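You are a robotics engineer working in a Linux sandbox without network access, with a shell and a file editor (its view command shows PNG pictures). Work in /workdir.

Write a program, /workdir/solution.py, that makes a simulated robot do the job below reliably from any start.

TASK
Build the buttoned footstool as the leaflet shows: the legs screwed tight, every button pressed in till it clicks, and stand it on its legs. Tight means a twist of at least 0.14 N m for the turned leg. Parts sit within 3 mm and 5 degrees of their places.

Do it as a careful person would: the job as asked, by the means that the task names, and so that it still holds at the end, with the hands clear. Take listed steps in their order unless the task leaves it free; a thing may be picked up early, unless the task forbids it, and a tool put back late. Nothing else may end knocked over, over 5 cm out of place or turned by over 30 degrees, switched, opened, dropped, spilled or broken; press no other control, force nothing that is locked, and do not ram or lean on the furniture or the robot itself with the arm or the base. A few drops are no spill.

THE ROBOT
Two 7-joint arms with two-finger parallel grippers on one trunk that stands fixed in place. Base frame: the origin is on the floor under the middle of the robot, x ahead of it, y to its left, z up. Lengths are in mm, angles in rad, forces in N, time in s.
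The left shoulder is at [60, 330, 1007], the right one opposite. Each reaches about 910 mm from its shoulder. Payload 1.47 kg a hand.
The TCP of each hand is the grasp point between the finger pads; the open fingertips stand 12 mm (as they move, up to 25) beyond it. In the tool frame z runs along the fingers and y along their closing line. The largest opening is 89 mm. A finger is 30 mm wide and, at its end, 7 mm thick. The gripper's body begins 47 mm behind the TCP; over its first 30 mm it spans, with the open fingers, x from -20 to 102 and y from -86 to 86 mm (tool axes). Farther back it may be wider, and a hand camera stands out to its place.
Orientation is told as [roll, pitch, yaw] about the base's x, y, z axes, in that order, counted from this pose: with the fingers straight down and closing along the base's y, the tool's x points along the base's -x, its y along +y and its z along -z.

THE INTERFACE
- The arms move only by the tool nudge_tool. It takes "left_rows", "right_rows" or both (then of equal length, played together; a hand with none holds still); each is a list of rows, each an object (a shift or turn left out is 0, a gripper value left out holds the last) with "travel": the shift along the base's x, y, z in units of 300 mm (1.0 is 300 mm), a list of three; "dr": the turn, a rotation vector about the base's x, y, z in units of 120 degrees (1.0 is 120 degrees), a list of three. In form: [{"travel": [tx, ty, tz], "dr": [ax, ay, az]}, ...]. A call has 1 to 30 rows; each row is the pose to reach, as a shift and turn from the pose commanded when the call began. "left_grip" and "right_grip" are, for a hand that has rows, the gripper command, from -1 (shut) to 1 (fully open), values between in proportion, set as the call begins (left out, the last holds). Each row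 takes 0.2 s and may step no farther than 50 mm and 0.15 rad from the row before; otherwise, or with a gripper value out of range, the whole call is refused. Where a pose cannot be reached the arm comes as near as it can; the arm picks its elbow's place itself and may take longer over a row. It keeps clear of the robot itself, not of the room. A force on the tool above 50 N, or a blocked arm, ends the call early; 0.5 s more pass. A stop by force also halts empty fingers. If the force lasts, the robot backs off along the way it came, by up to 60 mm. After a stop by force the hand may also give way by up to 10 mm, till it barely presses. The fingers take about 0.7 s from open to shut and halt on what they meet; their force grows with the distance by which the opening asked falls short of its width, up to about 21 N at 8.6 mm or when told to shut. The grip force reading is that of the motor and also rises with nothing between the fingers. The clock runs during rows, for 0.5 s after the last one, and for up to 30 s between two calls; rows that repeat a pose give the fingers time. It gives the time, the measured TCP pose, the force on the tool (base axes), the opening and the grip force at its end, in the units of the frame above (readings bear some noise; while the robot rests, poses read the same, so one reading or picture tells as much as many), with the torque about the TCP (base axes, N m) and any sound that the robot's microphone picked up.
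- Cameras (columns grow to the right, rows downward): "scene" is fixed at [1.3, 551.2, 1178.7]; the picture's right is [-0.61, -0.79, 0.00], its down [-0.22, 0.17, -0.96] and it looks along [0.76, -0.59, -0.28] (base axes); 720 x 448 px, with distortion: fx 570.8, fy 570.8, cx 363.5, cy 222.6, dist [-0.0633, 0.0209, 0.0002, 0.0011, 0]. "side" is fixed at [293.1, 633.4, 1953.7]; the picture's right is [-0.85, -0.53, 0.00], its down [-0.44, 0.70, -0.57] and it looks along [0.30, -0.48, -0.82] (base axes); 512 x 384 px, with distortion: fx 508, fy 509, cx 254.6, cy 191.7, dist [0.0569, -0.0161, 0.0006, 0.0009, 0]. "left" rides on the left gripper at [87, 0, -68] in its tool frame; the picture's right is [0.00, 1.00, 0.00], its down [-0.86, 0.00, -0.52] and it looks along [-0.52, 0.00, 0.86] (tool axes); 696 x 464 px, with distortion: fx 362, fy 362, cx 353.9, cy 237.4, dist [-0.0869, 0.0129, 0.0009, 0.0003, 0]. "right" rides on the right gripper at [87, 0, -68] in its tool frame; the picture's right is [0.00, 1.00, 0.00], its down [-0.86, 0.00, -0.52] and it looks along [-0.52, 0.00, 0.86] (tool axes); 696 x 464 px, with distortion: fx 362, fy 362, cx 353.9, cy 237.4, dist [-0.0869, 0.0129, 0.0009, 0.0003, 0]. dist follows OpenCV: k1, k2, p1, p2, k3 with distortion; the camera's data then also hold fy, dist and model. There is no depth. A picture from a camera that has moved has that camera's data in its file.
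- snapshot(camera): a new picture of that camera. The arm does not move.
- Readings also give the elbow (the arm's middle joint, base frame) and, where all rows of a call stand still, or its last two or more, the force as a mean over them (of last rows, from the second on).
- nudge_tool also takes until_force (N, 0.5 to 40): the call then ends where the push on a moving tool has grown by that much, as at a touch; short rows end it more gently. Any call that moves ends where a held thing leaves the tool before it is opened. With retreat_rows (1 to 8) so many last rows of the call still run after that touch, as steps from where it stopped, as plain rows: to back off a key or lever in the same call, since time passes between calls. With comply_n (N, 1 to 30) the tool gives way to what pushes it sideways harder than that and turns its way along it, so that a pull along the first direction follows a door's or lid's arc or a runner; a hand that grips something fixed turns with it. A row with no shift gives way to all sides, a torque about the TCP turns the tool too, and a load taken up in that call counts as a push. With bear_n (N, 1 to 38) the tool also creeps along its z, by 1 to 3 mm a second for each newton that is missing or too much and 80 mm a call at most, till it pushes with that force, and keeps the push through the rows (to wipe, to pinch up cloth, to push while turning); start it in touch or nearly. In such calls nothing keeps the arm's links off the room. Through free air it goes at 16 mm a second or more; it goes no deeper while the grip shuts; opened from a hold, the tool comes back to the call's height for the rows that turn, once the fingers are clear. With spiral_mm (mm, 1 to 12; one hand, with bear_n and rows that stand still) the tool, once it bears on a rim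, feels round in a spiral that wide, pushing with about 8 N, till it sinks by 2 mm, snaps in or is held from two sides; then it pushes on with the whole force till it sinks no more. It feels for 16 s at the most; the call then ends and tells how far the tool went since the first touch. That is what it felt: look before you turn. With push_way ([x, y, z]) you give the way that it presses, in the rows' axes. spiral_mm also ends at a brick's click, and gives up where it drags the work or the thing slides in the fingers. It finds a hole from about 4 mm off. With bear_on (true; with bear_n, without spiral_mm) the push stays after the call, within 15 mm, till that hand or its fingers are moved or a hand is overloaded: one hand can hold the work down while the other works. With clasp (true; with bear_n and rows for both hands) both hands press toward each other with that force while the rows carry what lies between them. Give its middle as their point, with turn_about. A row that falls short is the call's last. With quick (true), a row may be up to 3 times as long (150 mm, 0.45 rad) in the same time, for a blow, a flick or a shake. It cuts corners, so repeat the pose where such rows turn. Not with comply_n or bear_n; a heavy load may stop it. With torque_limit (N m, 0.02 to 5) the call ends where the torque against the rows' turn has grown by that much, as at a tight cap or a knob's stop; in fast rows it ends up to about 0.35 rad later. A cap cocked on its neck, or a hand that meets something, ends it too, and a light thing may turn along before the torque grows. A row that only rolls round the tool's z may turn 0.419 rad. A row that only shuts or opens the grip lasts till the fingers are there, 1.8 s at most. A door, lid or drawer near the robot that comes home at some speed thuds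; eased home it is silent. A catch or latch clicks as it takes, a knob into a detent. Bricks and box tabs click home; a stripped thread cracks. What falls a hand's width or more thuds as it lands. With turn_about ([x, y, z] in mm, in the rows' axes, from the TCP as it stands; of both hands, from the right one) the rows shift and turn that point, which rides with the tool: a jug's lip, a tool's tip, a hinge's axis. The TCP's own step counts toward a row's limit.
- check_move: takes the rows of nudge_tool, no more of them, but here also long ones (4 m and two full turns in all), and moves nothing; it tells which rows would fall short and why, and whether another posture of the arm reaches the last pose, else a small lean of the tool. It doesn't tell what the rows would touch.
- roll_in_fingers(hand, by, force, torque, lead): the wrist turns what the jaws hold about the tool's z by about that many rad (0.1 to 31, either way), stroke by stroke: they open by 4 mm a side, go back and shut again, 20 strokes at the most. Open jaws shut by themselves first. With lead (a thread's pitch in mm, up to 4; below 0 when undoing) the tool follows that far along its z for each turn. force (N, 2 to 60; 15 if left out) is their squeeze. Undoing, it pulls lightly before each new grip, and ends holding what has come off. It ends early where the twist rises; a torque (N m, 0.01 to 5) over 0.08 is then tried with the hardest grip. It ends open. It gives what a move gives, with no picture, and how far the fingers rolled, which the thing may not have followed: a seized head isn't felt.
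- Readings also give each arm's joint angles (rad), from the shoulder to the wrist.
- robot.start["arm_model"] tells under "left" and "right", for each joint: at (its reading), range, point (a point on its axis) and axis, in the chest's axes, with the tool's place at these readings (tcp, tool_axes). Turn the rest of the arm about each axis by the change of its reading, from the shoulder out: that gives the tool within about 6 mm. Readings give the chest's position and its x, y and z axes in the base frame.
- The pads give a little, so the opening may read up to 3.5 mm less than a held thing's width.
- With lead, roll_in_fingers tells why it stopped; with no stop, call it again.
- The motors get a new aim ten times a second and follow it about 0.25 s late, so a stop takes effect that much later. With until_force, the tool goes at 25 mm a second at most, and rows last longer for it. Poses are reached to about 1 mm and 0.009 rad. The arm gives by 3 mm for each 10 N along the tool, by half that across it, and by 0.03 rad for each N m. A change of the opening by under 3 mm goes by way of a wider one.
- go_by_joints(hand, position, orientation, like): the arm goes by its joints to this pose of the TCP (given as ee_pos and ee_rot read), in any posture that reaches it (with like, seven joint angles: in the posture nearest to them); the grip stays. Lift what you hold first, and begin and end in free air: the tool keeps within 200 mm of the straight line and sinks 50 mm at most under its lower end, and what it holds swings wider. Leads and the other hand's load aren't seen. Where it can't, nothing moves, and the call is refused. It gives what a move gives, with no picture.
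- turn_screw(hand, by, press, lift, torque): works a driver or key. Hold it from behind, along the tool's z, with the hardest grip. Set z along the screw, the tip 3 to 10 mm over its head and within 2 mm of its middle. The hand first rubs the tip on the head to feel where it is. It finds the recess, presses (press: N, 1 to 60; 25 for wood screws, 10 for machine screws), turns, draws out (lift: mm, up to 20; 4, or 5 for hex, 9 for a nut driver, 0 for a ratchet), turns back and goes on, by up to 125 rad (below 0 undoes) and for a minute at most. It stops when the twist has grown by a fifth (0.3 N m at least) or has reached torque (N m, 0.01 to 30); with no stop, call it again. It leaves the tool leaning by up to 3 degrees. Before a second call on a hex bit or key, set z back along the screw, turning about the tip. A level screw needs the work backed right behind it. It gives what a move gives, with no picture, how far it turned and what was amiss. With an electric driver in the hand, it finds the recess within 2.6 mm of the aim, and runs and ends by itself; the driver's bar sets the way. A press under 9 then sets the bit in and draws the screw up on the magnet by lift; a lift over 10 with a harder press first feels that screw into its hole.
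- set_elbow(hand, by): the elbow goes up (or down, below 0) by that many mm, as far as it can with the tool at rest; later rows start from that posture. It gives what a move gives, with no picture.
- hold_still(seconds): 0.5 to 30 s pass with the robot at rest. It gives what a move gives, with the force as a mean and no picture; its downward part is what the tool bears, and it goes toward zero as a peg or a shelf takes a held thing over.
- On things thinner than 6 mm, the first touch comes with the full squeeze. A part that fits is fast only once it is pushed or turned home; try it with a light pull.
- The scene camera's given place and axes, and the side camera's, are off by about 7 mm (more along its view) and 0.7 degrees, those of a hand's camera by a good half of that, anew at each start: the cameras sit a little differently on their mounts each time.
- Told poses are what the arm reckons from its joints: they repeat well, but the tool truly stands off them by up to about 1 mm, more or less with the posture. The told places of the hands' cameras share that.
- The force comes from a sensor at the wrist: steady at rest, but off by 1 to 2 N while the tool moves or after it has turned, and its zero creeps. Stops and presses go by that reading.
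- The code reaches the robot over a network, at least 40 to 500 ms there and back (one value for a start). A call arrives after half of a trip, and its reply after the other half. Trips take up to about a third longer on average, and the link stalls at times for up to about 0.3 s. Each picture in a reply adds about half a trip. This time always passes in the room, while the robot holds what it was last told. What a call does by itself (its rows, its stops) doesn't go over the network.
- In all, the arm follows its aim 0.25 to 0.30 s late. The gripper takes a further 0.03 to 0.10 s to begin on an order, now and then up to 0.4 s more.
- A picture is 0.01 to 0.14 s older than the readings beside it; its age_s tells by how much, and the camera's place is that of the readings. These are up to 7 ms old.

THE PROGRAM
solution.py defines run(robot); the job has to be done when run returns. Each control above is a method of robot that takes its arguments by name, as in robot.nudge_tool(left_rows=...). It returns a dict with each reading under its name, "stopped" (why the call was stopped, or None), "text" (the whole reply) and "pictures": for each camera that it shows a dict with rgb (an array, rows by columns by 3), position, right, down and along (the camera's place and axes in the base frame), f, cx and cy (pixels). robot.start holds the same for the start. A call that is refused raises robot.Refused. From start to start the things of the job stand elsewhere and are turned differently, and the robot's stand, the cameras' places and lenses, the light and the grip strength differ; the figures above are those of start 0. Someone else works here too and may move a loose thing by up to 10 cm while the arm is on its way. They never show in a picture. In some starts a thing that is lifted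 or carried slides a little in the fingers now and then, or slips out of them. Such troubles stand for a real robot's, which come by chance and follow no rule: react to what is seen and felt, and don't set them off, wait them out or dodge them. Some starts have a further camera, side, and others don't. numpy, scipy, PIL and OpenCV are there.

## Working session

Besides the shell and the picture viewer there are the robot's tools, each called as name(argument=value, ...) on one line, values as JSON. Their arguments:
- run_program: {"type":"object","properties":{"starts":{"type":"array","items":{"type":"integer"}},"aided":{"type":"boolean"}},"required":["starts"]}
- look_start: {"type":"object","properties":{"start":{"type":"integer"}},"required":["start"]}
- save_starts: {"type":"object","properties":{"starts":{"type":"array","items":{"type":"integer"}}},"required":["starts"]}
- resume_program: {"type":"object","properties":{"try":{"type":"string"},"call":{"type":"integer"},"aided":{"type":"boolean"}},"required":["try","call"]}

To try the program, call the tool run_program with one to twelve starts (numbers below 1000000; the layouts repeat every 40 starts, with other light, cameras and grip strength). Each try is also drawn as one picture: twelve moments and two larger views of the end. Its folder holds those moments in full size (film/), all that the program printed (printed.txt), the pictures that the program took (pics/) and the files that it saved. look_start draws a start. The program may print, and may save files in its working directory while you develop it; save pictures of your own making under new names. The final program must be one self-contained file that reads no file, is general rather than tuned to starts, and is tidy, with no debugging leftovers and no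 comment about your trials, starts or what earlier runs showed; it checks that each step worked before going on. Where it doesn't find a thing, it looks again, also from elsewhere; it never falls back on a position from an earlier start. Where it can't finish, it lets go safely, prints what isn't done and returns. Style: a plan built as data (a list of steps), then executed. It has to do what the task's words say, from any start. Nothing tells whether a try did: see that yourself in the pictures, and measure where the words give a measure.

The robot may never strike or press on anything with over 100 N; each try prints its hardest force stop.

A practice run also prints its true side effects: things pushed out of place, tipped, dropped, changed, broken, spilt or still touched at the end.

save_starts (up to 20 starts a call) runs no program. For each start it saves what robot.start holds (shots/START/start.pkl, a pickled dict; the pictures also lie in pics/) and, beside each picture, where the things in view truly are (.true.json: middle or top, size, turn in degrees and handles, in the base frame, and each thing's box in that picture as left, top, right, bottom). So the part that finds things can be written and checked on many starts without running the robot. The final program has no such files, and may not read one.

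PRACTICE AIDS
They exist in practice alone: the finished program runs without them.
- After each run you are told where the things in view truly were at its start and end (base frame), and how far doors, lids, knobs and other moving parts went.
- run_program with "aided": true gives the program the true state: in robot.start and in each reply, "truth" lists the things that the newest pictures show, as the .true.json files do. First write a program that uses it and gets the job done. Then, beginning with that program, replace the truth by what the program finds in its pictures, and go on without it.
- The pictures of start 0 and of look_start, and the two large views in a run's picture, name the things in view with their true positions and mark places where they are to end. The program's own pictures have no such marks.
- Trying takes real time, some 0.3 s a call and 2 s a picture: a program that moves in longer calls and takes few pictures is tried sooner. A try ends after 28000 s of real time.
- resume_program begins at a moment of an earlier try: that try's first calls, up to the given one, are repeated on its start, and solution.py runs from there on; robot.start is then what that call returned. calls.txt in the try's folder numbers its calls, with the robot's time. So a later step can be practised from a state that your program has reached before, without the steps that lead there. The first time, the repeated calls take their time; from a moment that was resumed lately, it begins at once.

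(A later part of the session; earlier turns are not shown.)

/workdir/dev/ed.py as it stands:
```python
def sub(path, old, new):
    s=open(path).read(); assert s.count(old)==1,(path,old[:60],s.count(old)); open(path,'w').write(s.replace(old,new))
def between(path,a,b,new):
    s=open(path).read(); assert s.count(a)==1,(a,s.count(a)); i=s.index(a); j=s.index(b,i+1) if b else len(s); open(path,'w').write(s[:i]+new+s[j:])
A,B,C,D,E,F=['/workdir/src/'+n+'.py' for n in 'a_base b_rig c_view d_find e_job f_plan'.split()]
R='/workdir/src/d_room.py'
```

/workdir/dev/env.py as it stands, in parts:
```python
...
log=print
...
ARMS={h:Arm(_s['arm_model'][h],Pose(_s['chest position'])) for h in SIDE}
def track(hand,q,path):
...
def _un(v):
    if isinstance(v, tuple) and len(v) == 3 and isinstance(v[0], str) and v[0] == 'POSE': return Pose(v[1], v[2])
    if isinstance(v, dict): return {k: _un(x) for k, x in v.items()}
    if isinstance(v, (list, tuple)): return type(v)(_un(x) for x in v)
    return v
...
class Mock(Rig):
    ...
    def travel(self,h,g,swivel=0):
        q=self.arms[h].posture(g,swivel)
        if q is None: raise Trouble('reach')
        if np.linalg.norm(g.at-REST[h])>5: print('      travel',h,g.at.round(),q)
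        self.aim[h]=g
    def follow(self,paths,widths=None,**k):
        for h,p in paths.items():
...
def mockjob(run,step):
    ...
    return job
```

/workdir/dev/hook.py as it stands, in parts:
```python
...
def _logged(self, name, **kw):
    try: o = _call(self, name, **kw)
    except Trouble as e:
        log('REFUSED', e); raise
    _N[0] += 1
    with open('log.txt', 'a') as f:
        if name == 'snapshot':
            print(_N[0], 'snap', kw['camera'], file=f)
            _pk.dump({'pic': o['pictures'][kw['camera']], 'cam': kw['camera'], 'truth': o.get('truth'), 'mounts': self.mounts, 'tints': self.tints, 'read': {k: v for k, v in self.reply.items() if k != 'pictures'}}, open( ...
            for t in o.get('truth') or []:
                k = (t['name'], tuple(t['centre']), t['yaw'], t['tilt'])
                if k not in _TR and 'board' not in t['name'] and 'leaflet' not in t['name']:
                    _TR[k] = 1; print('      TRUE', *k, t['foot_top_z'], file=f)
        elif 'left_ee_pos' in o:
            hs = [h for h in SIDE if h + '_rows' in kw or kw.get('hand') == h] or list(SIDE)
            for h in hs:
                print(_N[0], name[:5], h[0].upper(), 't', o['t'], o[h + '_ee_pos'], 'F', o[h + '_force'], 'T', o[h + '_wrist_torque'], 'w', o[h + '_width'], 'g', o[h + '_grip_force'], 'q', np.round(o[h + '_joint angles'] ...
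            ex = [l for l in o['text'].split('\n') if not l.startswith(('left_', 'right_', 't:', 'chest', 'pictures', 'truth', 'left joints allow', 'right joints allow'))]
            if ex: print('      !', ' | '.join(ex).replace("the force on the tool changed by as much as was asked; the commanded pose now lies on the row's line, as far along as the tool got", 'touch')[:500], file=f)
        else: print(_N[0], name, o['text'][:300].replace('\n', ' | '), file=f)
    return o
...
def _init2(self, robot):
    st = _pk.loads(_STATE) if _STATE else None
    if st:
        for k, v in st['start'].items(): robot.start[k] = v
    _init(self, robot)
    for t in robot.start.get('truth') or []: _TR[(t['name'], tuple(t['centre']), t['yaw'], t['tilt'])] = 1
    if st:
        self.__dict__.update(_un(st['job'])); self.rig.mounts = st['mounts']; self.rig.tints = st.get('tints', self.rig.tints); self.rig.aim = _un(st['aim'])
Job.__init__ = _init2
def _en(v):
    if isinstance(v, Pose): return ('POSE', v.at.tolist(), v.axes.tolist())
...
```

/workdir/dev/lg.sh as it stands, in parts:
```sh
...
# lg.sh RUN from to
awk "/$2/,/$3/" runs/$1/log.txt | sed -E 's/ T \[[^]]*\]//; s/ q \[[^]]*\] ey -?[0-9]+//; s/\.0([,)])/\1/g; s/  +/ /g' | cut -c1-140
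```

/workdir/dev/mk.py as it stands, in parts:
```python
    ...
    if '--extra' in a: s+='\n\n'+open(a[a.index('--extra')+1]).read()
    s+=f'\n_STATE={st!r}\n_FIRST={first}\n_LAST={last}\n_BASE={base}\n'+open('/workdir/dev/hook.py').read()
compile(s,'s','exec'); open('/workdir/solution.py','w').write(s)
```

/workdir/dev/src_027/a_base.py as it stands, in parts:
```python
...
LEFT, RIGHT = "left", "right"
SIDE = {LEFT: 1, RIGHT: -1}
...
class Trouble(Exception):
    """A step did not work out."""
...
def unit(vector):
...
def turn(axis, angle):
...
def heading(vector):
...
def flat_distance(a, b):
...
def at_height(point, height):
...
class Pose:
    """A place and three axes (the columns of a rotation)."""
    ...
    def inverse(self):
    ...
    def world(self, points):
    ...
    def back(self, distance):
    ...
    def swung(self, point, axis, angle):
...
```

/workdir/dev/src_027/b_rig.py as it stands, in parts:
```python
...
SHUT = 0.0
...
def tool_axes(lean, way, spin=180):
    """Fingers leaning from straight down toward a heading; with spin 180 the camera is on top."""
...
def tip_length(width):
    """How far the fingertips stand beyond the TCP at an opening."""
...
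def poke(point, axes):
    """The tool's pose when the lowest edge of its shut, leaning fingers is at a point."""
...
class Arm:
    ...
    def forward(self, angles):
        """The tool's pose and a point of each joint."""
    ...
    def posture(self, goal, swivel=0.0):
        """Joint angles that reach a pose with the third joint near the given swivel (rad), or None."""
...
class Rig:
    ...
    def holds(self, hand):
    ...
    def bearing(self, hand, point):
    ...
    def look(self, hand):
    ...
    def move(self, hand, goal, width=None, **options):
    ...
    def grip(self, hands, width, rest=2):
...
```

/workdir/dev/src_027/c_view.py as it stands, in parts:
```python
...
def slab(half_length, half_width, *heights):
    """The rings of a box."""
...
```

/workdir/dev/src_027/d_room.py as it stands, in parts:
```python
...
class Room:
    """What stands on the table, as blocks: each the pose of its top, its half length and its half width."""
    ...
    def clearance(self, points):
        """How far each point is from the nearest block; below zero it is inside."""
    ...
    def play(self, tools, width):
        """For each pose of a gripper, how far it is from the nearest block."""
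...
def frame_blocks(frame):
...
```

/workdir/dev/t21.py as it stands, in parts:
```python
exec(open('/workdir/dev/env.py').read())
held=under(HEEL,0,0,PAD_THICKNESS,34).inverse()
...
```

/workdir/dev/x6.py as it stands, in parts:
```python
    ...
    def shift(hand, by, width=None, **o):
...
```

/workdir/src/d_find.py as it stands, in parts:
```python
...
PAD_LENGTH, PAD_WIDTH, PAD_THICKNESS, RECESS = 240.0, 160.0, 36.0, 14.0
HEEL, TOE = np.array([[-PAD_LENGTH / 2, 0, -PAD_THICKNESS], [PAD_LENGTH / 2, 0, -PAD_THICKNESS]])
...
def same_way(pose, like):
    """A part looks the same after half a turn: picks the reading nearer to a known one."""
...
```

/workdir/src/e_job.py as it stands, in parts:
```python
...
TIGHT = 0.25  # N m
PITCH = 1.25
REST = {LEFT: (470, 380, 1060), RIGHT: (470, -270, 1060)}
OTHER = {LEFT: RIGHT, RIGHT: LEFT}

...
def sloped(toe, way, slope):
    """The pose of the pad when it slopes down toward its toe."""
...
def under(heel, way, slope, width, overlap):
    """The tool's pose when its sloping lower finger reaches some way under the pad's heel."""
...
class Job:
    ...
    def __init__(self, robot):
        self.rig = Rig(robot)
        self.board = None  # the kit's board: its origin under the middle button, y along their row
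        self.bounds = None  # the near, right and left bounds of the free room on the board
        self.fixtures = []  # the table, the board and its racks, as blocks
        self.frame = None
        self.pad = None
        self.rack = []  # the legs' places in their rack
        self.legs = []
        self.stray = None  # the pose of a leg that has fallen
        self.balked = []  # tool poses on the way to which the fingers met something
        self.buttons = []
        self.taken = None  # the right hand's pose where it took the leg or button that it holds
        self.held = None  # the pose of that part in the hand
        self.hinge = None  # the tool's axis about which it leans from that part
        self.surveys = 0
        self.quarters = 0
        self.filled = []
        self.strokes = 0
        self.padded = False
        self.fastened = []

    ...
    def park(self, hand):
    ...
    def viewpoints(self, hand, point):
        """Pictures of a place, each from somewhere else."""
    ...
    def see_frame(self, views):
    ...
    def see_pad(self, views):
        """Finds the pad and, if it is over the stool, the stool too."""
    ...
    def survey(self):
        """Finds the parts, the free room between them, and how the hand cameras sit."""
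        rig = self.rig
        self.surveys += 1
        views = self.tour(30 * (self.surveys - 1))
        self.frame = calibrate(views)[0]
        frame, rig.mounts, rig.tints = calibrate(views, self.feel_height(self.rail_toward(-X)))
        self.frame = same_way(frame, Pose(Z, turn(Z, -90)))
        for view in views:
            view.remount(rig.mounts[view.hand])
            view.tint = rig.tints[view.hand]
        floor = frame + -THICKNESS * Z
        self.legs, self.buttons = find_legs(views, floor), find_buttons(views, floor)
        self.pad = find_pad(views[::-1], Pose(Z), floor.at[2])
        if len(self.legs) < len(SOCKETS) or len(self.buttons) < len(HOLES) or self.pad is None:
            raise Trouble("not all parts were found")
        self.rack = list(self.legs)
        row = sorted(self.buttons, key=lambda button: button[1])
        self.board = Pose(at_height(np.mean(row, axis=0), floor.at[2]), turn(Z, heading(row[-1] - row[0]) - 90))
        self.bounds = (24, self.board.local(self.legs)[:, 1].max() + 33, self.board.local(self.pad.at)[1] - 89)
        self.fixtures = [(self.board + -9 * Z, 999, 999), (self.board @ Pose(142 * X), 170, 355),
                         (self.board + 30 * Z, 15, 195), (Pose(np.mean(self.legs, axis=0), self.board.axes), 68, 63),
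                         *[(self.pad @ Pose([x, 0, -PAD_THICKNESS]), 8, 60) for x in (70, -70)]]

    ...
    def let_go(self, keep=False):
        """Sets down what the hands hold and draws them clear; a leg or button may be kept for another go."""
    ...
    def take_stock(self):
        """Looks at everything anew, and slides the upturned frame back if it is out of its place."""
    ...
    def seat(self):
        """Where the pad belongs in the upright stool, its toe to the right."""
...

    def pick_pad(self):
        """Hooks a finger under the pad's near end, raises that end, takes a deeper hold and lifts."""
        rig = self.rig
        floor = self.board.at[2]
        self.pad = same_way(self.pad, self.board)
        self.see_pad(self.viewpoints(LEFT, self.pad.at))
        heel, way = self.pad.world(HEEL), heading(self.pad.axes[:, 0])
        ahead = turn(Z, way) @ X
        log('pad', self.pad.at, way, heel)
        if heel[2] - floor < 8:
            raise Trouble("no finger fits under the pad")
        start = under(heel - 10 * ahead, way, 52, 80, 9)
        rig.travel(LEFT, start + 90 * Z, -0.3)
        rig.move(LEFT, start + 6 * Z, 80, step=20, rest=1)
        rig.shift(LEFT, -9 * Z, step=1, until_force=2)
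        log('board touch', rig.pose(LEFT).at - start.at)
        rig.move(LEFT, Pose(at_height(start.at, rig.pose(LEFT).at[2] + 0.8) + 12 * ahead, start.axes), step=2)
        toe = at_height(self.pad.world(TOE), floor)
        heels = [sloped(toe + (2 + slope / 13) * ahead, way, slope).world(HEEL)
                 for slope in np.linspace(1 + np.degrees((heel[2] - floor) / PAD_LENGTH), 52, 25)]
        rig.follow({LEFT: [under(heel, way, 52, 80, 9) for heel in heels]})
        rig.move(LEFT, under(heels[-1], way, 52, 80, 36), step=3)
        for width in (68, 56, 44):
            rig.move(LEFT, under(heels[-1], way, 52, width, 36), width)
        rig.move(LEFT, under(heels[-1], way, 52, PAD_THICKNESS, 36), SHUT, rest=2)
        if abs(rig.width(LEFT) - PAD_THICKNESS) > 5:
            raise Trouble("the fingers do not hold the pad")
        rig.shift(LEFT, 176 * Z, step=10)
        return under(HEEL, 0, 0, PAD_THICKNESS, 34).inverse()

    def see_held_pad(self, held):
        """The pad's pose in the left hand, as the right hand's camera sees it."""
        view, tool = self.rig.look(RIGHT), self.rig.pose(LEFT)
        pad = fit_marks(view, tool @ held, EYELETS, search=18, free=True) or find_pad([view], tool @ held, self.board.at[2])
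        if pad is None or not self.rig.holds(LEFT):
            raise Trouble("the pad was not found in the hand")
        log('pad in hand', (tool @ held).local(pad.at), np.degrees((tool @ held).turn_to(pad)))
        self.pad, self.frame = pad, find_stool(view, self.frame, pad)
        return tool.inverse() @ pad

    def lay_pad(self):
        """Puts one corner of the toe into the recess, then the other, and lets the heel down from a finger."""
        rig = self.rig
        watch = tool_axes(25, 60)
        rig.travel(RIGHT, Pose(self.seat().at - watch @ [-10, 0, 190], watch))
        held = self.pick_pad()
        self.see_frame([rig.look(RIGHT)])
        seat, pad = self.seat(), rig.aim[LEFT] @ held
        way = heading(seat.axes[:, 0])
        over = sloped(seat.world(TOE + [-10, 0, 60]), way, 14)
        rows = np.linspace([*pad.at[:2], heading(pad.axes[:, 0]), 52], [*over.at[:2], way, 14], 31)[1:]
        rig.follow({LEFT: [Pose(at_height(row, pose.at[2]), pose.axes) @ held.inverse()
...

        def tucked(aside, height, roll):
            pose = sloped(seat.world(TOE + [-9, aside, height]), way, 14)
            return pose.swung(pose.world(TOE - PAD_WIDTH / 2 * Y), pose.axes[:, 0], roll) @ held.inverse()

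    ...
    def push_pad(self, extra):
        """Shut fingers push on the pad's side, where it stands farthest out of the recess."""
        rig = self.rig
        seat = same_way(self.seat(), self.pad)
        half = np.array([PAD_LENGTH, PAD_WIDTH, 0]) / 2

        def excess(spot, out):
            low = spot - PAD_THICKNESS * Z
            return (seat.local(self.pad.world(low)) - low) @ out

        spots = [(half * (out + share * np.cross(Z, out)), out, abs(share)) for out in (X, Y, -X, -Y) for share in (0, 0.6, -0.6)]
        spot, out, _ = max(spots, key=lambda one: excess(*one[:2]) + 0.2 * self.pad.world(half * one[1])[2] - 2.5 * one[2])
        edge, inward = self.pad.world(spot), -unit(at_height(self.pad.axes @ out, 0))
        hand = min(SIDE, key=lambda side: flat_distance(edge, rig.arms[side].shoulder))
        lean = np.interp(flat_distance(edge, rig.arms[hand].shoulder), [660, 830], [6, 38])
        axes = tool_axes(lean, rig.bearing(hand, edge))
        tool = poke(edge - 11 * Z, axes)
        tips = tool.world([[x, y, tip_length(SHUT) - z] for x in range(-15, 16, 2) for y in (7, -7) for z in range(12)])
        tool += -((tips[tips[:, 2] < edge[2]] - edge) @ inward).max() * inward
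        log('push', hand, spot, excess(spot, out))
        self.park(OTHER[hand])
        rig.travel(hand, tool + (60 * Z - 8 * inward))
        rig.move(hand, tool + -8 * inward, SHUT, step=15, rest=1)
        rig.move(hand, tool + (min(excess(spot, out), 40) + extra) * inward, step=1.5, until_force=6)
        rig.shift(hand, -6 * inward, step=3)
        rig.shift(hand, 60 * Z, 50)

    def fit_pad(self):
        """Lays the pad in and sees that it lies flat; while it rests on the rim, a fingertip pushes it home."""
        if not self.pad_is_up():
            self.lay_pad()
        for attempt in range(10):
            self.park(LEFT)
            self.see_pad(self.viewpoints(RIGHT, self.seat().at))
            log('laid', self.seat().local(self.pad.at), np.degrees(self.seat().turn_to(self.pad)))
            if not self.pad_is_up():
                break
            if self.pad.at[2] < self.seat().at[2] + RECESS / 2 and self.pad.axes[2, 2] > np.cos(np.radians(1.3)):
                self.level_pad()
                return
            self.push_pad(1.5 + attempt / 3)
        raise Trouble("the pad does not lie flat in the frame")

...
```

```bash
cd /workdir && cat > /tmp/e2.py <<'EOF'
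import sys; sys.path.insert(0,'dev')
from ed import *
between(E,"    def pick_pad(self):","    def see_held_pad",'''    def shove(self, spot, out, distance):
        """Shut fingers push on a spot of the pad's side, which faces a given way in the pad's own axes."""
        rig = self.rig
        edge, inward = self.pad.world(spot), -unit(at_height(self.pad.axes @ out, 0))
        hand = min(SIDE, key=lambda side: flat_distance(edge, rig.arms[side].shoulder))
        lean = np.interp(flat_distance(edge, rig.arms[hand].shoulder), [660, 830], [6, 38])
        tool = poke(edge - 11 * Z, tool_axes(lean, rig.bearing(hand, edge)))
        tips = tool.world([[x, y, tip_length(SHUT) - z] for x in range(-15, 16, 2) for y in (7, -7) for z in range(12)])
        tool += -((tips[tips[:, 2] < edge[2]] - edge) @ inward).max() * inward
        log('push', hand, spot, distance)
        self.park(OTHER[hand])
        rig.travel(hand, tool + (max(60, self.seat().at[2] - edge[2]) * Z - 8 * inward))
        rig.move(hand, tool + -8 * inward, SHUT, step=15, rest=1)
        rig.move(hand, tool + distance * inward, step=1.5, until_force=6)
        rig.shift(hand, -6 * inward, step=3)
        rig.shift(hand, max(60, self.seat().at[2] - edge[2]) * Z, 50)

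    def free_heel(self):
        """The pose from which a finger can hook the pad's near end. A fallen pad is pushed along till there is one."""
        for _ in range(8):
            self.see_pad(self.viewpoints(LEFT, self.pad.at))
            self.pad = same_way(self.pad, Pose(Z, turn(Z, -35)))
            ahead = unit(at_height(self.pad.axes[:, 0], 0))
            start = under(self.pad.world(HEEL) - 10 * ahead, heading(ahead), STEEP, 80, 9)
            log('pad', self.pad.at, heading(ahead), self.pad.world(HEEL), self.pad.axes[:, 2])
            if self.room().play([start + (4 * Z + forward * ahead) for forward in (0, 12)], 80).min() > 0:
                return start
            if self.pad.axes[2, 0] > 0.25:
                self.shove([0.35 * PAD_LENGTH, -PAD_WIDTH / 2, 0], -Y, 60)
            else:
                self.shove(at_height(HEEL, 0), -X, 20)
        raise Trouble("no finger fits under the pad")

    def pick_pad(self, start):
        """Hooks a finger under the pad's near end, raises that end, takes a deeper hold and lifts."""
        rig = self.rig
        way = heading(self.pad.axes[:, 0])
        ahead = turn(Z, way) @ X
        rig.travel(LEFT, start + 90 * Z, -0.3)
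        rig.move(LEFT, start + 6 * Z, 80, step=20, rest=1)
        rig.shift(LEFT, -9 * Z, step=1, until_force=2)
        log('board touch', rig.pose(LEFT).at - start.at)
        rig.move(LEFT, Pose(at_height(start.at, rig.pose(LEFT).at[2] + 0.8) + 12 * ahead, start.axes), step=2)
        toe = at_height(self.pad.world(TOE), self.board.at[2])
        toe -= max(self.room().clearance(toe + 15 * ahead), 0) * Z
        heels = [sloped(toe + (2 + slope / 13) * ahead, way, slope).world(HEEL)
                 for slope in np.linspace(1 + np.degrees((self.pad.world(HEEL)[2] - toe[2]) / PAD_LENGTH), STEEP, 25)]
        rig.follow({LEFT: [under(heel, way, STEEP, 80, 9) for heel in heels]})
        rig.move(LEFT, under(heels[-1], way, STEEP, 80, 36), step=3)
        for width in (68, 56, 44):
            rig.move(LEFT, under(heels[-1], way, STEEP, width, 36), width)
        rig.move(LEFT, under(heels[-1], way, STEEP, PAD_THICKNESS, 36), SHUT, rest=2)
        if abs(rig.width(LEFT) - PAD_THICKNESS) > 5:
            raise Trouble("the fingers do not hold the pad")
        rig.shift(LEFT, 22 * Z, step=8)
        return under(HEEL, 0, 0, PAD_THICKNESS, 34).inverse()

    def carry_pad(self, held):
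        """Swings the pad nearly level over its own place, so that it never hangs steeply from a height; then over the stool."""
        rig = self.rig
        pad, place = rig.aim[LEFT] @ held, self.pad_place + [20, 10, 0]
        for share, way, slope, height in ((0.2, -10, 50, 35), (0.5, -20, 42, 65), (0.8, -22, 29, 115), (1, -25, 14, 176)):
            pose = sloped((self.board.at[2] + height) * Z, min(way, heading(pad.axes[:, 0])), slope)
            pose.at[:2] = (pad.at + share * (place - pad.at))[:2]
            rig.travel(LEFT, pose @ held.inverse(), -0.3, stride=1)
        over = sloped(self.seat().world(TOE + [-10, 0, 60]), heading(self.seat().axes[:, 0]), 14)
        rig.move(LEFT, over @ held.inverse(), step=12)

''')
between(E,"        watch = tool_axes(25, 60)","        def tucked",'''        start, watch = self.free_heel(), tool_axes(25, 60)
        rig.travel(RIGHT, Pose(self.seat().at - watch @ [-10, 0, 190], watch))
        self.see_frame([rig.look(RIGHT)])
        held = self.pick_pad(start)
        self.carry_pad(held)

''')
between(E,"        edge, inward = self.pad.world(spot), -unit(at_height(self.pad.axes @ out, 0))\n        hand = min(SIDE, key=lambda side: flat_distance(edge, rig.arms[side].shoulder))\n        lean = np.interp(flat_distance(edge, rig.arms[hand].shoulder), [660, 830], [6, 38])\n        axes =","    def fit_pad","        self.shove(spot, out, min(excess(spot, out), 40) + extra)\n\n")
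sub(E,'''        """Shut fingers push on the pad's side, where it stands farthest out of the recess."""
        rig = self.rig
''','''        """Pushes on the pad's side, where it stands farthest out of the recess."""
''')
sub(E,"PITCH = 1.25\n","PITCH = 1.25\nSTEEP = 52  # the slope at which the pad is taken\n")
sub(E,"        self.pad = None\n        self.rack","        self.pad = None\n        self.pad_place = None\n        self.rack")
sub(E,"        self.rack = list(self.legs)\n","        self.rack, self.pad_place = list(self.legs), self.pad.at\n")
EOF
python3 /tmp/e2.py && python3 - <<'EOF'
s=open('/workdir/dev/hook.py').read()
s=s.replace("self.rig.aim = _un(st['aim'])\n","self.rig.aim = _un(st['aim'])\n        if self.pad_place is None: self.pad_place = self.pad.at\n")
open('/workdir/dev/hook.py','w').write(s)
exec(open('/workdir/dev/env.py').read())
held=under(HEEL,0,0,PAD_THICKNESS,34).inverse(); A=ARMS[LEFT]
for run in ('027_start43','027_start44','027_start50','027_start58'):
  for dx,dy,dw in ((0,0,0),(-60,0,-17),(-30,0,20),(30,0,-50),(0,30,-85)):
    job=mockjob(run,12); job.pad_place=job.pad.at; p=same_way(job.pad,Pose(Z)); p=p.swung(p.at,Z,dw)+[dx,dy,0]; way=heading(p.axes[:,0])
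    start=sloped(at_height(p.world(TOE+6*X),769+22),way,52); job.rig.aim[LEFT]=start@held.inverse()
    qs=[A.posture(job.rig.aim[LEFT],-0.2)]; path=[]
    def tr(h,g,sw,stride): qs.append(A.posture(g,sw)); job.rig.aim[h]=g
    job.rig.travel=tr; job.rig.follow=lambda p,w=None,**k: path.extend(p[LEFT])
    job.carry_pad(held)
    if any(q is None for q in qs): print(run,dx,dw,'NONE',[q is None for q in qs]); continue
    out=track(LEFT,qs[-1],path); Q=np.array([o[0] for o in out])
    pads=[A.forward(q)[0]@held for q in between(qs,6)+list(Q)]
    room=Room(frame_blocks(job.frame)); pts=[p.world(slab(120,80,-36,0)) for p in pads]
    print(run[-2:],dw,'q5',np.array(qs)[:,4].round(1),'q6',np.array(qs)[:,5].round(1),'clear',round(min(room.clearance(x).min() for x in pts)),'low',min(int(x[...,2].min()-769) for x in pts),'rows',len(path),'minq6',Q[:,5].min().round(2),'end',Q[-1].round(1))
EOF
```

```text
43 0 q5 [-0.1  0.4  1.1  1.9  2.2] q6 [0.3 0.3 0.3 0.3 0.6] clear 39 low 23 rows 21 minq6 0.68 end [ 0.2  0.8 -0.2  1.2  1.5  1.5 -0.4]
43 -17 q5 [0.5 0.6 1.1 1.9 2.2] q6 [0.3 0.3 0.2 0.3 0.6] clear 37 low 24 rows 21 minq6 0.68 end [ 0.2  0.8 -0.2  1.2  1.5  1.5 -0.4]
43 20 q5 [-0.6  0.5  1.1  1.9  2.2] q6 [0.5 0.2 0.3 0.3 0.6] clear 42 low 10 rows 21 minq6 0.68 end [ 0.2  0.8 -0.2  1.2  1.5  1.5 -0.4]
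43 -50 q5 [0.8 0.9 1.1 1.4 1.7] q6 [0.9 0.9 0.9 1.  1.2] clear -5 low 23 rows 24 minq6 1.2 end [ 0.1  0.8 -0.1  1.2  1.4  1.5 -0.4]
027_start43 0 -85 NONE [False, False, False, True, True]
44 0 q5 [0.1 0.6 1.1 1.8 2.1] q6 [0.3 0.3 0.3 0.4 0.7] clear 40 low 23 rows 21 minq6 0.76 end [ 0.1  0.8 -0.2  1.3  1.4  1.5 -0.4]
44 -17 q5 [0.6 0.7 1.1 1.8 2.1] q6 [0.3 0.3 0.3 0.4 0.7] clear 36 low 24 rows 21 minq6 0.76 end [ 0.1  0.8 -0.2  1.3  1.4  1.5 -0.4]
44 20 q5 [-0.5  0.6  1.2  1.8  2.1] q6 [0.4 0.3 0.3 0.4 0.7] clear 43 low 13 rows 21 minq6 0.76 end [ 0.1  0.8 -0.2  1.3  1.4  1.5 -0.4]
44 -50 q5 [0.8 0.9 1.1 1.4 1.6] q6 [0.9 1.  1.  1.1 1.3] clear -3 low 23 rows 24 minq6 1.3 end [ 0.1  0.8 -0.1  1.3  1.4  1.5 -0.4]
027_start44 0 -85 NONE [False, False, True, True, True]
50 0 q5 [0.1 0.5 1.1 1.8 2.2] q6 [0.3 0.3 0.3 0.3 0.7] clear 43 low 23 rows 21 minq6 0.7 end [ 0.1  0.8 -0.2  1.1  1.5  1.6 -0.4]
50 -17 q5 [0.6 0.7 1.1 1.8 2.2] q6 [0.3 0.3 0.2 0.3 0.7] clear 33 low 24 rows 21 minq6 0.7 end [ 0.1  0.8 -0.2  1.1  1.5  1.6 -0.4]
50 20 q5 [-0.5  0.5  1.1  1.8  2.2] q6 [0.5 0.3 0.3 0.4 0.7] clear 45 low 14 rows 21 minq6 0.7 end [ 0.1  0.8 -0.2  1.1  1.5  1.6 -0.4]
50 -50 q5 [0.8 0.9 1.1 1.4 1.6] q6 [1.  1.  1.  1.1 1.3] clear -1 low 23 rows 24 minq6 1.29 end [ 0.1  0.8 -0.1  1.1  1.4  1.5 -0.4]
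027_start50 0 -85 NONE [True, True, True, True, True]
58 0 q5 [-0.   0.4  1.1  1.8  2.2] q6 [0.3 0.3 0.3 0.3 0.6] clear 39 low 23 rows 21 minq6 0.68 end [ 0.2  0.8 -0.2  1.2  1.5  1.5 -0.4]
58 -17 q5 [0.5 0.6 1.1 1.9 2.2] q6 [0.3 0.3 0.2 0.3 0.6] clear 36 low 24 rows 21 minq6 0.68 end [ 0.2  0.8 -0.2  1.2  1.5  1.5 -0.4]
58 20 q5 [-0.5  0.5  1.1  1.8  2.2] q6 [0.5 0.3 0.3 0.3 0.6] clear 42 low 12 rows 21 minq6 0.68 end [ 0.2  0.8 -0.2  1.2  1.5  1.5 -0.4]
58 -50 q5 [0.8 0.9 1.1 1.4 1.7] q6 [0.9 0.9 0.9 1.  1.2] clear -1 low 23 rows 24 minq6 1.22 end [ 0.1  0.8 -0.1  1.2  1.4  1.5 -0.4]
027_start58 0 -85 NONE [False, True, True, True, True]
```

```bash
cd /workdir && python3 - <<'EOF'
import sys; sys.path.insert(0,'dev')
from ed import *
sub(E,"min(way, heading(pad.axes[:, 0])), slope)","way + (1 - share) * min(heading(pad.axes[:, 0]), 0), slope)")
EOF
cat > dev/x6.py <<'EOF'
def _drop_pad(job):
    rig = job.rig
    rng = np.random.default_rng(int(job.frame.at[0] * 100))
    _travel = rig.travel
    job.filled = [0, 1, 2, 3]; job.turn_frame = lambda q: None
    for k in range(3):
        n = [rng.integers(2, 5) if k < 2 else 4]; log('DROP at', n[0])
        def travel(hand, goal, swivel=0.0, stride=2.0):
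            _travel(hand, goal, swivel, stride)
            if stride == 1 and rig.holds(LEFT):
                n[0] -= 1
                if not n[0]:
                    if k == 2: raise Trouble('END')
                    rig.grip(LEFT, 50, rest=3); rig.grip(LEFT, 60, rest=3); rig.move(LEFT, rig.aim[LEFT].back(30)); raise Trouble('forced drop')
        rig.travel = travel
        try: job.carry_pad(job.pick_pad(job.free_heel()))
        except Trouble as e:
            log('T', e)
            if 'END' in str(e) or not ('forced' in str(e) or 'left the tool' in str(e)): print(k, str(e)[:80]); break
        job.let_go(); job.take_stock()
    del job.turn_frame
PLAN = [PLAN[0], ('drop', _drop_pad, ())]
EOF
python3 dev/mk.py --extra dev/x6.py
```

```text
(no output)
```

run_program(starts=[40,42,43,44,47,50], aided=true)

```text
start 40: the program ran to its end; ended at 203 s after 107 calls; force stops 0; side effects: none; picture: runs/029_start40/film.png
truly, at the start (base frame, mm): footstool frame middle [742.0, 25.0, 789.0], turned -91.0 degrees; stool pad middle [755.0, 285.0, 799.0], turned -1.0 degrees; turned leg middle [658.0, -259.0, 824.0], turned -91.0 degrees; turned leg middle [659.0, -184.0, 824.0], turned -91.0 degrees; turned leg middle [743.0, -260.0, 824.0], turned -91.0 degrees; turned leg middle [744.0, -185.0, 824.0], turned -91.0 degrees; covered button middle [582.0, 194.0, 794.0], turned -91.0 degrees; covered button middle [581.0, 138.0, 794.0], turned -91.0 degrees; covered button middle [581.0, 82.0, 794.0], turned -91.0 degrees; covered button middle [580.0, 26.0, 794.0], turned -91.0 degrees; covered button middle [579.0, -30.0, 794.0], turned -91.0 degrees; covered button middle [578.0, -86.0, 794.0], turned -91.0 degrees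; covered button middle [578.0, -142.0, 794.0], turned -91.0 degrees; grey job board middle [722.0, 25.0, 779.0], turned -91.0 degrees
truly, at the end (base frame, mm): footstool frame middle [742.0, 25.0, 789.0], turned -91.0 degrees; stool pad middle [784.0, 357.0, 796.0], turned -23.0 degrees; turned leg middle [658.0, -259.0, 824.0], turned -91.0 degrees; turned leg middle [659.0, -184.0, 824.0], turned -91.0 degrees; turned leg middle [743.0, -260.0, 824.0], turned -91.0 degrees; turned leg middle [744.0, -185.0, 824.0], turned -91.0 degrees; covered button middle [582.0, 194.0, 794.0], turned -91.0 degrees; covered button middle [581.0, 138.0, 794.0], turned -91.0 degrees; covered button middle [581.0, 82.0, 794.0], turned -91.0 degrees; covered button middle [580.0, 26.0, 794.0], turned -91.0 degrees; covered button middle [579.0, -30.0, 794.0], turned -91.0 degrees; covered button middle [579.0, -86.0, 794.0], turned -91.0 degrees; covered button middle [578.0, -142.0, 794.0], turned -91.0 degrees; grey job board middle [722.0, 25.0, 779.0], turned -91.0 degrees; leaflet middle [1056.0, 150.0, 893.0], turned -80.0 degrees; iron heat dial middle [985.0, 670.0, 847.0], turned to 0.0 degrees (shut 0.0, open 270.0)
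truly, parts that move: iron heat dial turns from 0 (shut) to 270 (open) degrees: 0 at the start, 0 to 0 on the way, 0 at the end
CRASH KeyError('yaw')

start 42: the program ran to its end; ended at 170 s after 89 calls; force stops 0; side effects: none; picture: runs/029_start42/film.png
truly, at the start (base frame, mm): footstool frame middle [723.0, -15.0, 789.0], turned -89.0 degrees; stool pad middle [729.0, 245.0, 799.0], turned 1.0 degrees; turned leg middle [648.0, -302.0, 824.0], turned -89.0 degrees; turned leg middle [647.0, -227.0, 824.0], turned -89.0 degrees; turned leg middle [733.0, -300.0, 824.0], turned -89.0 degrees; turned leg middle [732.0, -225.0, 824.0], turned -89.0 degrees; covered button middle [559.0, 149.0, 794.0], turned -89.0 degrees; covered button middle [560.0, 93.0, 794.0], turned -89.0 degrees; covered button middle [561.0, 37.0, 794.0], turned -89.0 degrees; covered button middle [561.0, -19.0, 794.0], turned -89.0 degrees; covered button middle [562.0, -75.0, 794.0], turned -89.0 degrees; covered button middle [563.0, -131.0, 794.0], turned -89.0 degrees; covered button middle [564.0, -187.0, 794.0], turned -89.0 degrees; grey job board middle [703.0, -16.0, 779.0], turned -89.0 degrees
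truly, at the end (base frame, mm): footstool frame middle [723.0, -15.0, 789.0], turned -89.0 degrees; stool pad middle [740.0, 279.0, 799.0], turned -21.0 degrees; turned leg middle [648.0, -302.0, 824.0], turned -89.0 degrees; turned leg middle [647.0, -227.0, 824.0], turned -89.0 degrees; turned leg middle [733.0, -300.0, 824.0], turned -89.0 degrees; turned leg middle [732.0, -225.0, 824.0], turned -89.0 degrees; covered button middle [559.0, 149.0, 794.0], turned -89.0 degrees; covered button middle [560.0, 93.0, 794.0], turned -89.0 degrees; covered button middle [561.0, 37.0, 794.0], turned -89.0 degrees; covered button middle [562.0, -19.0, 794.0], turned -89.0 degrees; covered button middle [562.0, -75.0, 794.0], turned -89.0 degrees; covered button middle [563.0, -131.0, 794.0], turned -89.0 degrees; covered button middle [564.0, -187.0, 794.0], turned -89.0 degrees; grey job board middle [703.0, -16.0, 779.0], turned -89.0 degrees
1 the fingers do not hold the pad
The footstool is built and stands on its legs.

start 43: the program ran to its end; ended at 159 s after 89 calls; force stops 0; side effects: none; picture: runs/029_start43/film.png
truly, at the start (base frame, mm): footstool frame middle [737.0, -19.0, 789.0], turned -90.0 degrees; stool pad middle [746.0, 242.0, 799.0], turned 0.0 degrees; turned leg middle [659.0, -304.0, 824.0], turned -90.0 degrees; turned leg middle [659.0, -229.0, 824.0], turned -90.0 degrees; turned leg middle [744.0, -303.0, 824.0], turned -90.0 degrees; turned leg middle [744.0, -228.0, 824.0], turned -90.0 degrees; covered button middle [575.0, 148.0, 794.0], turned -90.0 degrees; covered button middle [575.0, 92.0, 794.0], turned -90.0 degrees; covered button middle [575.0, 36.0, 794.0], turned -90.0 degrees; covered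 button middle [576.0, -20.0, 794.0], turned -90.0 degrees; covered button middle [576.0, -76.0, 794.0], turned -90.0 degrees; covered button middle [576.0, -132.0, 794.0], turned -90.0 degrees; covered button middle [577.0, -188.0, 794.0], turned -90.0 degrees; grey job board middle [717.0, -19.0, 779.0], turned -90.0 degrees
truly, at the end (base frame, mm): footstool frame middle [737.0, -19.0, 789.0], turned -90.0 degrees; stool pad middle [731.0, 291.0, 799.0], turned -32.0 degrees; turned leg middle [659.0, -304.0, 824.0], turned -90.0 degrees; turned leg middle [659.0, -229.0, 824.0], turned -90.0 degrees; turned leg middle [744.0, -303.0, 824.0], turned -90.0 degrees; turned leg middle [744.0, -229.0, 824.0], turned -90.0 degrees; covered button middle [575.0, 148.0, 794.0], turned -90.0 degrees; covered button middle [575.0, 92.0, 794.0], turned -90.0 degrees; covered button middle [576.0, 36.0, 794.0], turned -90.0 degrees; covered button middle [576.0, -20.0, 794.0], turned -90.0 degrees; covered button middle [576.0, -76.0, 794.0], turned -90.0 degrees; covered button middle [576.0, -132.0, 794.0], turned -90.0 degrees; covered button middle [577.0, -188.0, 794.0], turned -90.0 degrees; grey job board middle [717.0, -19.0, 779.0], turned -90.0 degrees
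1 the fingers do not hold the pad
The footstool is built and stands on its legs.

start 44: the program ran to its end; ended at 235 s after 139 calls; force stops 0; side effects: fs pad is still touched; picture: runs/029_start44/film.png
truly, at the start (base frame, mm): footstool frame middle [735.0, 29.0, 789.0], turned -90.0 degrees; stool pad middle [746.0, 289.0, 799.0], turned 0.0 degrees; turned leg middle [654.0, -255.0, 824.0], turned -90.0 degrees; turned leg middle [654.0, -180.0, 824.0], turned -90.0 degrees; turned leg middle [739.0, -256.0, 824.0], turned -90.0 degrees; turned leg middle [739.0, -181.0, 824.0], turned -90.0 degrees; covered button middle [574.0, 197.0, 794.0], turned -90.0 degrees; covered button middle [574.0, 141.0, 794.0], turned -90.0 degrees; covered button middle [574.0, 85.0, 794.0], turned -90.0 degrees; covered button middle [573.0, 29.0, 794.0], turned -90.0 degrees; covered button middle [573.0, -27.0, 794.0], turned -90.0 degrees; covered button middle [573.0, -83.0, 794.0], turned -90.0 degrees; covered button middle [573.0, -139.0, 794.0], turned -90.0 degrees
truly, at the end (base frame, mm): footstool frame middle [735.0, 29.0, 789.0], turned -90.0 degrees; stool pad middle [764.0, 301.0, 992.0], turned -25.0 degrees; turned leg middle [654.0, -255.0, 824.0], turned -90.0 degrees; turned leg middle [654.0, -180.0, 824.0], turned -90.0 degrees; turned leg middle [739.0, -256.0, 824.0], turned -90.0 degrees; turned leg middle [739.0, -181.0, 824.0], turned -90.0 degrees; covered button middle [575.0, 197.0, 794.0], turned -90.0 degrees; covered button middle [574.0, 141.0, 794.0], turned -90.0 degrees; covered button middle [574.0, 85.0, 794.0], turned -90.0 degrees; covered button middle [574.0, 29.0, 794.0], turned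 -90.0 degrees; covered button middle [574.0, -27.0, 794.0], turned -90.0 degrees; covered button middle [573.0, -83.0, 794.0], turned -90.0 degrees; covered button middle [573.0, -139.0, 794.0], turned -90.0 degrees; grey job board middle [715.0, 29.0, 779.0], turned -90.0 degrees
truly, parts that move: iron heat dial turns from 0 (shut) to 270 (open) degrees: 0 at the start, 0 to 0 on the way, 0 at the end
2 END
The footstool is built and stands on its legs.

start 47: the program ran to its end; ended at 272 s after 135 calls; force stops 0; side effects: none; picture: runs/029_start47/film.png
truly, at the start (base frame, mm): footstool frame middle [736.0, 17.0, 789.0], turned -91.0 degrees; stool pad middle [753.0, 276.0, 799.0], turned -1.0 degrees; turned leg middle [649.0, -266.0, 824.0], turned -91.0 degrees; turned leg middle [651.0, -191.0, 824.0], turned -91.0 degrees; turned leg middle [734.0, -268.0, 824.0], turned -91.0 degrees; turned leg middle [736.0, -193.0, 824.0], turned -91.0 degrees; covered button middle [579.0, 188.0, 794.0], turned -91.0 degrees; covered button middle [577.0, 132.0, 794.0], turned -91.0 degrees; covered button middle [576.0, 76.0, 794.0], turned -91.0 degrees; covered button middle [574.0, 20.0, 794.0], turned -91.0 degrees; covered button middle [573.0, -36.0, 794.0], turned -91.0 degrees; covered button middle [572.0, -92.0, 794.0], turned -91.0 degrees; covered button middle [570.0, -148.0, 794.0], turned -91.0 degrees
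truly, at the end (base frame, mm): footstool frame middle [736.0, 17.0, 789.0], turned -91.0 degrees; stool pad middle [769.0, 296.0, 799.0], turned -22.0 degrees; turned leg middle [649.0, -266.0, 824.0], turned -91.0 degrees; turned leg middle [651.0, -191.0, 824.0], turned -91.0 degrees; turned leg middle [734.0, -268.0, 824.0], turned -91.0 degrees; turned leg middle [736.0, -193.0, 824.0], turned -91.0 degrees; covered button middle [579.0, 188.0, 794.0], turned -92.0 degrees; covered button middle [578.0, 132.0, 794.0], turned -92.0 degrees; covered button middle [576.0, 76.0, 794.0], turned -92.0 degrees; covered button middle [575.0, 20.0, 794.0], turned -92.0 degrees; covered button middle [574.0, -36.0, 794.0], turned -92.0 degrees; covered button middle [572.0, -92.0, 794.0], turned -92.0 degrees; covered button middle [571.0, -148.0, 794.0], turned -92.0 degrees; grey job board middle [716.0, 17.0, 779.0], turned -91.0 degrees
truly, parts that move: iron heat dial turns from 0 (shut) to 270 (open) degrees: 0 at the start, 0 to 0 on the way, 0 at the end
2 the fingers do not hold the pad
The footstool is built and stands on its legs.

start 50: the program ran to its end; ended at 227 s after 138 calls; force stops 0; side effects: fs pad is still touched; picture: runs/029_start50/film.png
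truly, at the start (base frame, mm): footstool frame middle [743.0, -7.0, 789.0], turned -93.0 degrees; stool pad middle [767.0, 252.0, 799.0], turned -3.0 degrees; turned leg middle [648.0, -288.0, 824.0], turned -93.0 degrees; turned leg middle [652.0, -213.0, 824.0], turned -93.0 degrees; turned leg middle [732.0, -292.0, 824.0], turned -93.0 degrees; turned leg middle [737.0, -217.0, 824.0], turned -93.0 degrees; covered button middle [591.0, 168.0, 794.0], turned -93.0 degrees; covered button middle [588.0, 112.0, 794.0], turned -93.0 degrees; covered button middle [585.0, 57.0, 794.0], turned -93.0 degrees; covered button middle [582.0, 1.0, 794.0], turned -93.0 degrees; covered button middle [579.0, -55.0, 794.0], turned -93.0 degrees; covered button middle [575.0, -111.0, 794.0], turned -93.0 degrees; covered button middle [572.0, -167.0, 794.0], turned -93.0 degrees; grey job board middle [723.0, -6.0, 779.0], turned -93.0 degrees
truly, at the end (base frame, mm): footstool frame middle [743.0, -7.0, 789.0], turned -93.0 degrees; stool pad middle [782.0, 265.0, 992.0], turned -26.0 degrees; turned leg middle [648.0, -288.0, 824.0], turned -93.0 degrees; turned leg middle [652.0, -213.0, 824.0], turned -93.0 degrees; turned leg middle [733.0, -292.0, 824.0], turned -93.0 degrees; turned leg middle [737.0, -217.0, 824.0], turned -93.0 degrees; covered button middle [591.0, 168.0, 794.0], turned -93.0 degrees; covered button middle [588.0, 112.0, 794.0], turned -93.0 degrees; covered button middle [585.0, 57.0, 794.0], turned -93.0 degrees; covered button middle [582.0, 1.0, 794.0], turned -93.0 degrees; covered button middle [579.0, -55.0, 794.0], turned -93.0 degrees; covered button middle [576.0, -111.0, 794.0], turned -93.0 degrees; covered button middle [573.0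, -167.0, 794.0], turned -93.0 degrees; grey job board middle [723.0, -6.0, 779.0], turned -93.0 degrees
2 END
The footstool is built and stands on its legs.
```

```bash
cd /workdir; sed -i "s/t\['yaw'\], t\['tilt'\]/t.get('yaw'), t.get('tilt')/g; s/t\['foot_top_z'\]/t.get('foot_top_z')/" dev/hook.py; for s in 40 42 43 44 47 50; do echo s$s; grep -E 'DROP at|TRUE stool pad|# pad |board touch|# T |# push' runs/029_start$s/log.txt | sed -E 's/ +/ /g' | cut -c1-110; done; awk '/DROP at/{n++} n==1' runs/029_start42/log.txt | sed -n 14,21p | cut -c1-170; awk '/DROP at/{n++} n==2' runs/029_start42/log.txt | cut -c1-170
```

```text
s40
 # DROP at 3
 # pad [754.4 284.55 815.96] -0.72 [634.23 286.13 780.56] [ 0. -0. 1.]
 # board touch [ 0.2 0.2 -0.2]
 # T forced drop
 TRUE stool pad (693.0, 375.0, 792.0) -34.0 14 [742.0, 842.0]
 # DROP at 3
 # pad [693.22 379.36 808.98] -34.21 [594.86 437.53 757.61] [0. 0.24 0.97]
 # push left [-120. 0. 0.] 20
 TRUE stool pad (714.0, 370.0, 793.0) -32.0 14 [744.0, 843.0]
 # pad [713.36 373.54 810.26] -31.84 [611.96 427.87 760.65] [0.01 0.24 0.97]
 # push left [-120. 0. 0.] 20
 TRUE stool pad (740.0, 363.0, 795.0) -28.0 14 [747.0, 843.0]
 # pad [739.48 367.49 811.73] -28.12 [634.09 415.19 763.63] [0.01 0.24 0.97]
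 # push left [-120. 0. 0.] 20
 TRUE stool pad (761.0, 360.0, 796.0) -26.0 14 [748.0, 843.0]
 # pad [761.07 364.26 812.22] -26.12 [653.73 408.33 764.98] [0. 0.24 0.97]
 # push left [-120. 0. 0.] 20
 TRUE stool pad (784.0, 357.0, 796.0) -23.0 14 [750.0, 843.0]
s42
 # DROP at 3
 # pad [728.25 244.9 816.35] 1.05 [608.17 243.1 780.64] [ 0. -0.01 1. ]
 # board touch [-0.54 -0.03 -0.69]
 # T forced drop
 TRUE stool pad (678.0, 309.0, 798.0) -25.0 9 [760.0, 837.0]
 # DROP at 4
 # pad [677.7 311.39 815.92] -24.72 [569.15 355.79 771.86] [-0. 0.16 0.99]
 # board touch [-0.07 0.27 0.4 ]
 # T the fingers do not hold the pad
s43
 # DROP at 3
 # pad [747.19 241.66 814.42] 0.04 [627.08 241.77 778.77] [ 0. -0.01 1. ]
 # board touch [0.15 0.22 0.99]
 # T forced drop
 TRUE stool pad (702.0, 311.0, 798.0) -32.0 9 [758.0, 837.0]
 # DROP at 3
 # pad [703.26 313.87 813.34] -32.55 [602.44 372.53 767.61] [0. 0.16 0.99]
 # board touch [-0.18 -0.01 2.94]
 # T the fingers do not hold the pad
s44
 # DROP at 2
 # pad [746.85 289.41 816.31] -0.27 [626.71 290.01 780.81] [ 0. -0. 1.]
 # board touch [-0.18 -0.03 -0.45]
 # T forced drop
 TRUE stool pad (748.0, 295.0, 799.0) -6.0 0 [781.0, 817.0]
 # DROP at 2
 # pad [748.45 295.29 816.44] -6.05 [629.05 308.11 780.71] [ 0. -0. 1.]
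 # board touch [ 0.08 0.19 -0.46]
 # T forced drop
 TRUE stool pad (747.0, 301.0, 799.0) -9.0 0 [781.0, 817.0]
 # DROP at 4
 # pad [747.78 301.62 816.28] -8.96 [629.22 320.42 780.41] [ 0. -0. 1.]
 # board touch [-0.07 0.29 0.05]
 # T END
s47
 # DROP at 2
 # pad [753.52 277.7 817.23] -1.68 [633.54 281.54 781.38] [ 0. -0.01 1. ]
 # board touch [ 0.2 0.39 -0.23]
 # T forced drop
 TRUE stool pad (748.0, 296.0, 799.0) -11.0 0 [781.0, 817.0]
 # DROP at 2
 # pad [748.96 297.71 817.26] -10.96 [631.09 320.89 781.7 ] [ 0. -0.01 1. ]
 # board touch [-0.43 0.25 -1.04]
 # T forced drop
 TRUE stool pad (712.0, 326.0, 799.0) -26.0 0 [781.0, 817.0]
 # DROP at 4
 # pad [712.83 327.77 817.08] -26.13 [605.21 380.94 781.22] [-0. -0.01 1. ]
 # board touch [-0.03 0.72 -0.76]
 # T the fingers do not hold the pad
s50
 # DROP at 2
 # pad [766.93 252.01 817.08] -3.02 [647.13 258.32 780.97] [-0. 0. 1.]
 # board touch [ 0.12 0.33 -0.51]
 # T forced drop
 TRUE stool pad (761.0, 266.0, 799.0) -13.0 0 [781.0, 817.0]
 # DROP at 2
 # pad [760.42 265.57 816.93] -12.85 [643.49 292.23 780.7 ] [-0. 0. 1.]
 # board touch [-0.21 -0.42 -0.35]
 # T forced drop
 TRUE stool pad (767.0, 266.0, 799.0) -14.0 0 [781.0, 817.0]
 # DROP at 4
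 # pad [766.05 265.35 817.02] -13.77 [649.52 293.8 780.88] [-0. 0. 1.]
 # board touch [ 0.03 -0.3 -0.72]
 # T END
39 nudge L t 79.8 [744.9, 245.6, 963.6] F [0.0, 0.3, -0.9] T [-0.06, -0.02, -0.05] w 68.0 g 0.1 q [0.1, 0.4, 0.1, 1.8, -0.4, 0.3, 2.0] ey 318
40 nudge L t 81.3 [738.2, 245.8, 961.9] F [0.3, 0.3, -0.6] T [-0.05, 0.03, -0.05] w 55.9 g 0.1 q [0.1, 0.4, 0.1, 1.8, -0.4, 0.3, 2.0] ey 318
41 nudge L t 82.2 [732.2, 244.5, 959.4] F [-0.4, -0.4, -0.4] T [0.01, -0.03, 0.02] w 44.0 g 0.7 q [0.1, 0.4, 0.1, 1.9, -0.4, 0.3, 2.0] ey 317
42 nudge L t 84.3 [729.1, 245.2, 958.1] F [0.0, -0.3, 1.4] T [0.01, -0.29, -0.02] w 35.9 g 27.9 q [0.1, 0.4, 0.0, 1.9, -0.4, 0.2, 2.1] ey 317
43 nudge L t 86.4 [728.8, 245.3, 979.0] F [0.0, 0.1, -1.7] T [-0.02, 0.1, -0.02] w 35.9 g 27.6 q [0.1, 0.3, 0.1, 1.9, -0.4, 0.3, 2.0] ey 319
44 go_by L t 88.3 [714.8, 263.0, 990.1] F [0.3, -0.3, -2.0] T [0.05, 0.1, 0.02] w 35.9 g 28.0 q [0.4, 0.3, -0.3, 2.0, 0.4, 0.2, 1.2] ey 296
45 go_by L t 90.3 [691.9, 282.8, 999.3] F [0.4, 0.1, -1.2] T [0.07, 0.22, -0.01] w 35.9 g 27.9 q [0.4, 0.2, -0.3, 2.0, 1.1, 0.2, 0.3] ey 308
46 go_by L t 92.1 [663.8, 292.1, 1009.8] F [0.3, 0.1, -1.2] T [0.05, 0.21, -0.02] w 35.9 g 27.8 q [0.3, 0.1, -0.2, 2.1, 1.9, 0.3, -0.5] ey 322
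   # DROP at 4
78 go_by L t 147.1 [620.8, 308.7, 988.7] F [0.7, -0.4, -0.7] T [0.05, 0.05, 0.03] w 73.7 g 0.0 q [-0.1, -0.0, 0.1, 2.2, 0.0, 0.4, -0.0] ey 328
79 snap left
   # pad [677.7  311.39 815.92] -24.72 [569.15 355.79 771.86] [-0.    0.16  0.99]
80 go_by L t 149.9 [586.0, 348.2, 890.7] F [0.7, -0.3, -0.2] T [0.01, 0.07, 0.0] w 73.7 g 0.1 q [0.2, 0.1, -0.2, 2.4, 1.2, 0.3, -0.0] ey 327
81 nudge L t 151.8 [585.8, 348.2, 807.1] F [0.9, -0.4, 0.0] T [0.05, 0.12, 0.0] w 79.7 g 0.1 q [0.2, 0.3, -0.2, 2.3, 1.7, 0.3, -0.5] ey 314
82 nudge L t 154.2 [585.5, 348.5, 801.3] F [-0.3, 0.3, 0.4] T [-0.05, -0.06, 0.0] w 79.7 g 0.1 q [0.2, 0.3, -0.2, 2.3, 1.8, 0.3, -0.5] ey 314
      ! stopped in row 8 (left hand): touch
   # board touch [-0.07  0.27  0.4 ]
83 nudge L t 156.3 [596.9, 342.5, 801.8] F [-1.0, 0.7, -0.6] T [-0.07, -0.05, -0.01] w 79.7 g 0.9 q [0.2, 0.3, -0.2, 2.2, 1.8, 0.3, -0.5] ey 312
84 nudge L t 162.0 [683.7, 302.9, 986.2] F [0.0, 0.4, -0.4] T [-0.06, -0.03, -0.03] w 79.7 g 0.0 q [0.3, 0.2, -0.3, 2.0, 0.8, 0.5, 0.5] ey 313
85 nudge L t 164.8 [698.9, 295.5, 965.0] F [-0.3, 0.4, 0.0] T [-0.07, -0.02, -0.02] w 79.7 g 0.0 q [0.3, 0.3, -0.3, 2.0, 0.8, 0.4, 0.5] ey 307
86 nudge L t 165.7 [692.4, 298.8, 963.4] F [-0.2, 0.3, -0.1] T [-0.04, -0.03, -0.01] w 67.5 g 0.1 q [0.3, 0.2, -0.3, 2.0, 0.8, 0.4, 0.5] ey 309
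87 nudge L t 167.2 [687.1, 301.2, 961.5] F [0.2, 0.1, 0.1] T [-0.01, 0.03, 0.0] w 55.6 g 0.1 q [0.3, 0.2, -0.3, 2.0, 0.9, 0.4, 0.5] ey 310
88 nudge L t 168.1 [681.9, 303.8, 960.4] F [-0.4, 0.1, -0.2] T [-0.02, -0.07, 0.01] w 43.5 g 0.1 q [0.3, 0.2, -0.3, 2.0, 0.9, 0.4, 0.5] ey 311
89 nudge L t 169.4 [678.9, 305.1, 957.8] F [-0.3, 0.5, -0.4] T [-0.08, -0.07, -0.03] w 0.0 g 21.8 q [0.3, 0.2, -0.3, 2.0, 0.9, 0.4, 0.4] ey 312
   # T the fingers do not hold the pad
```

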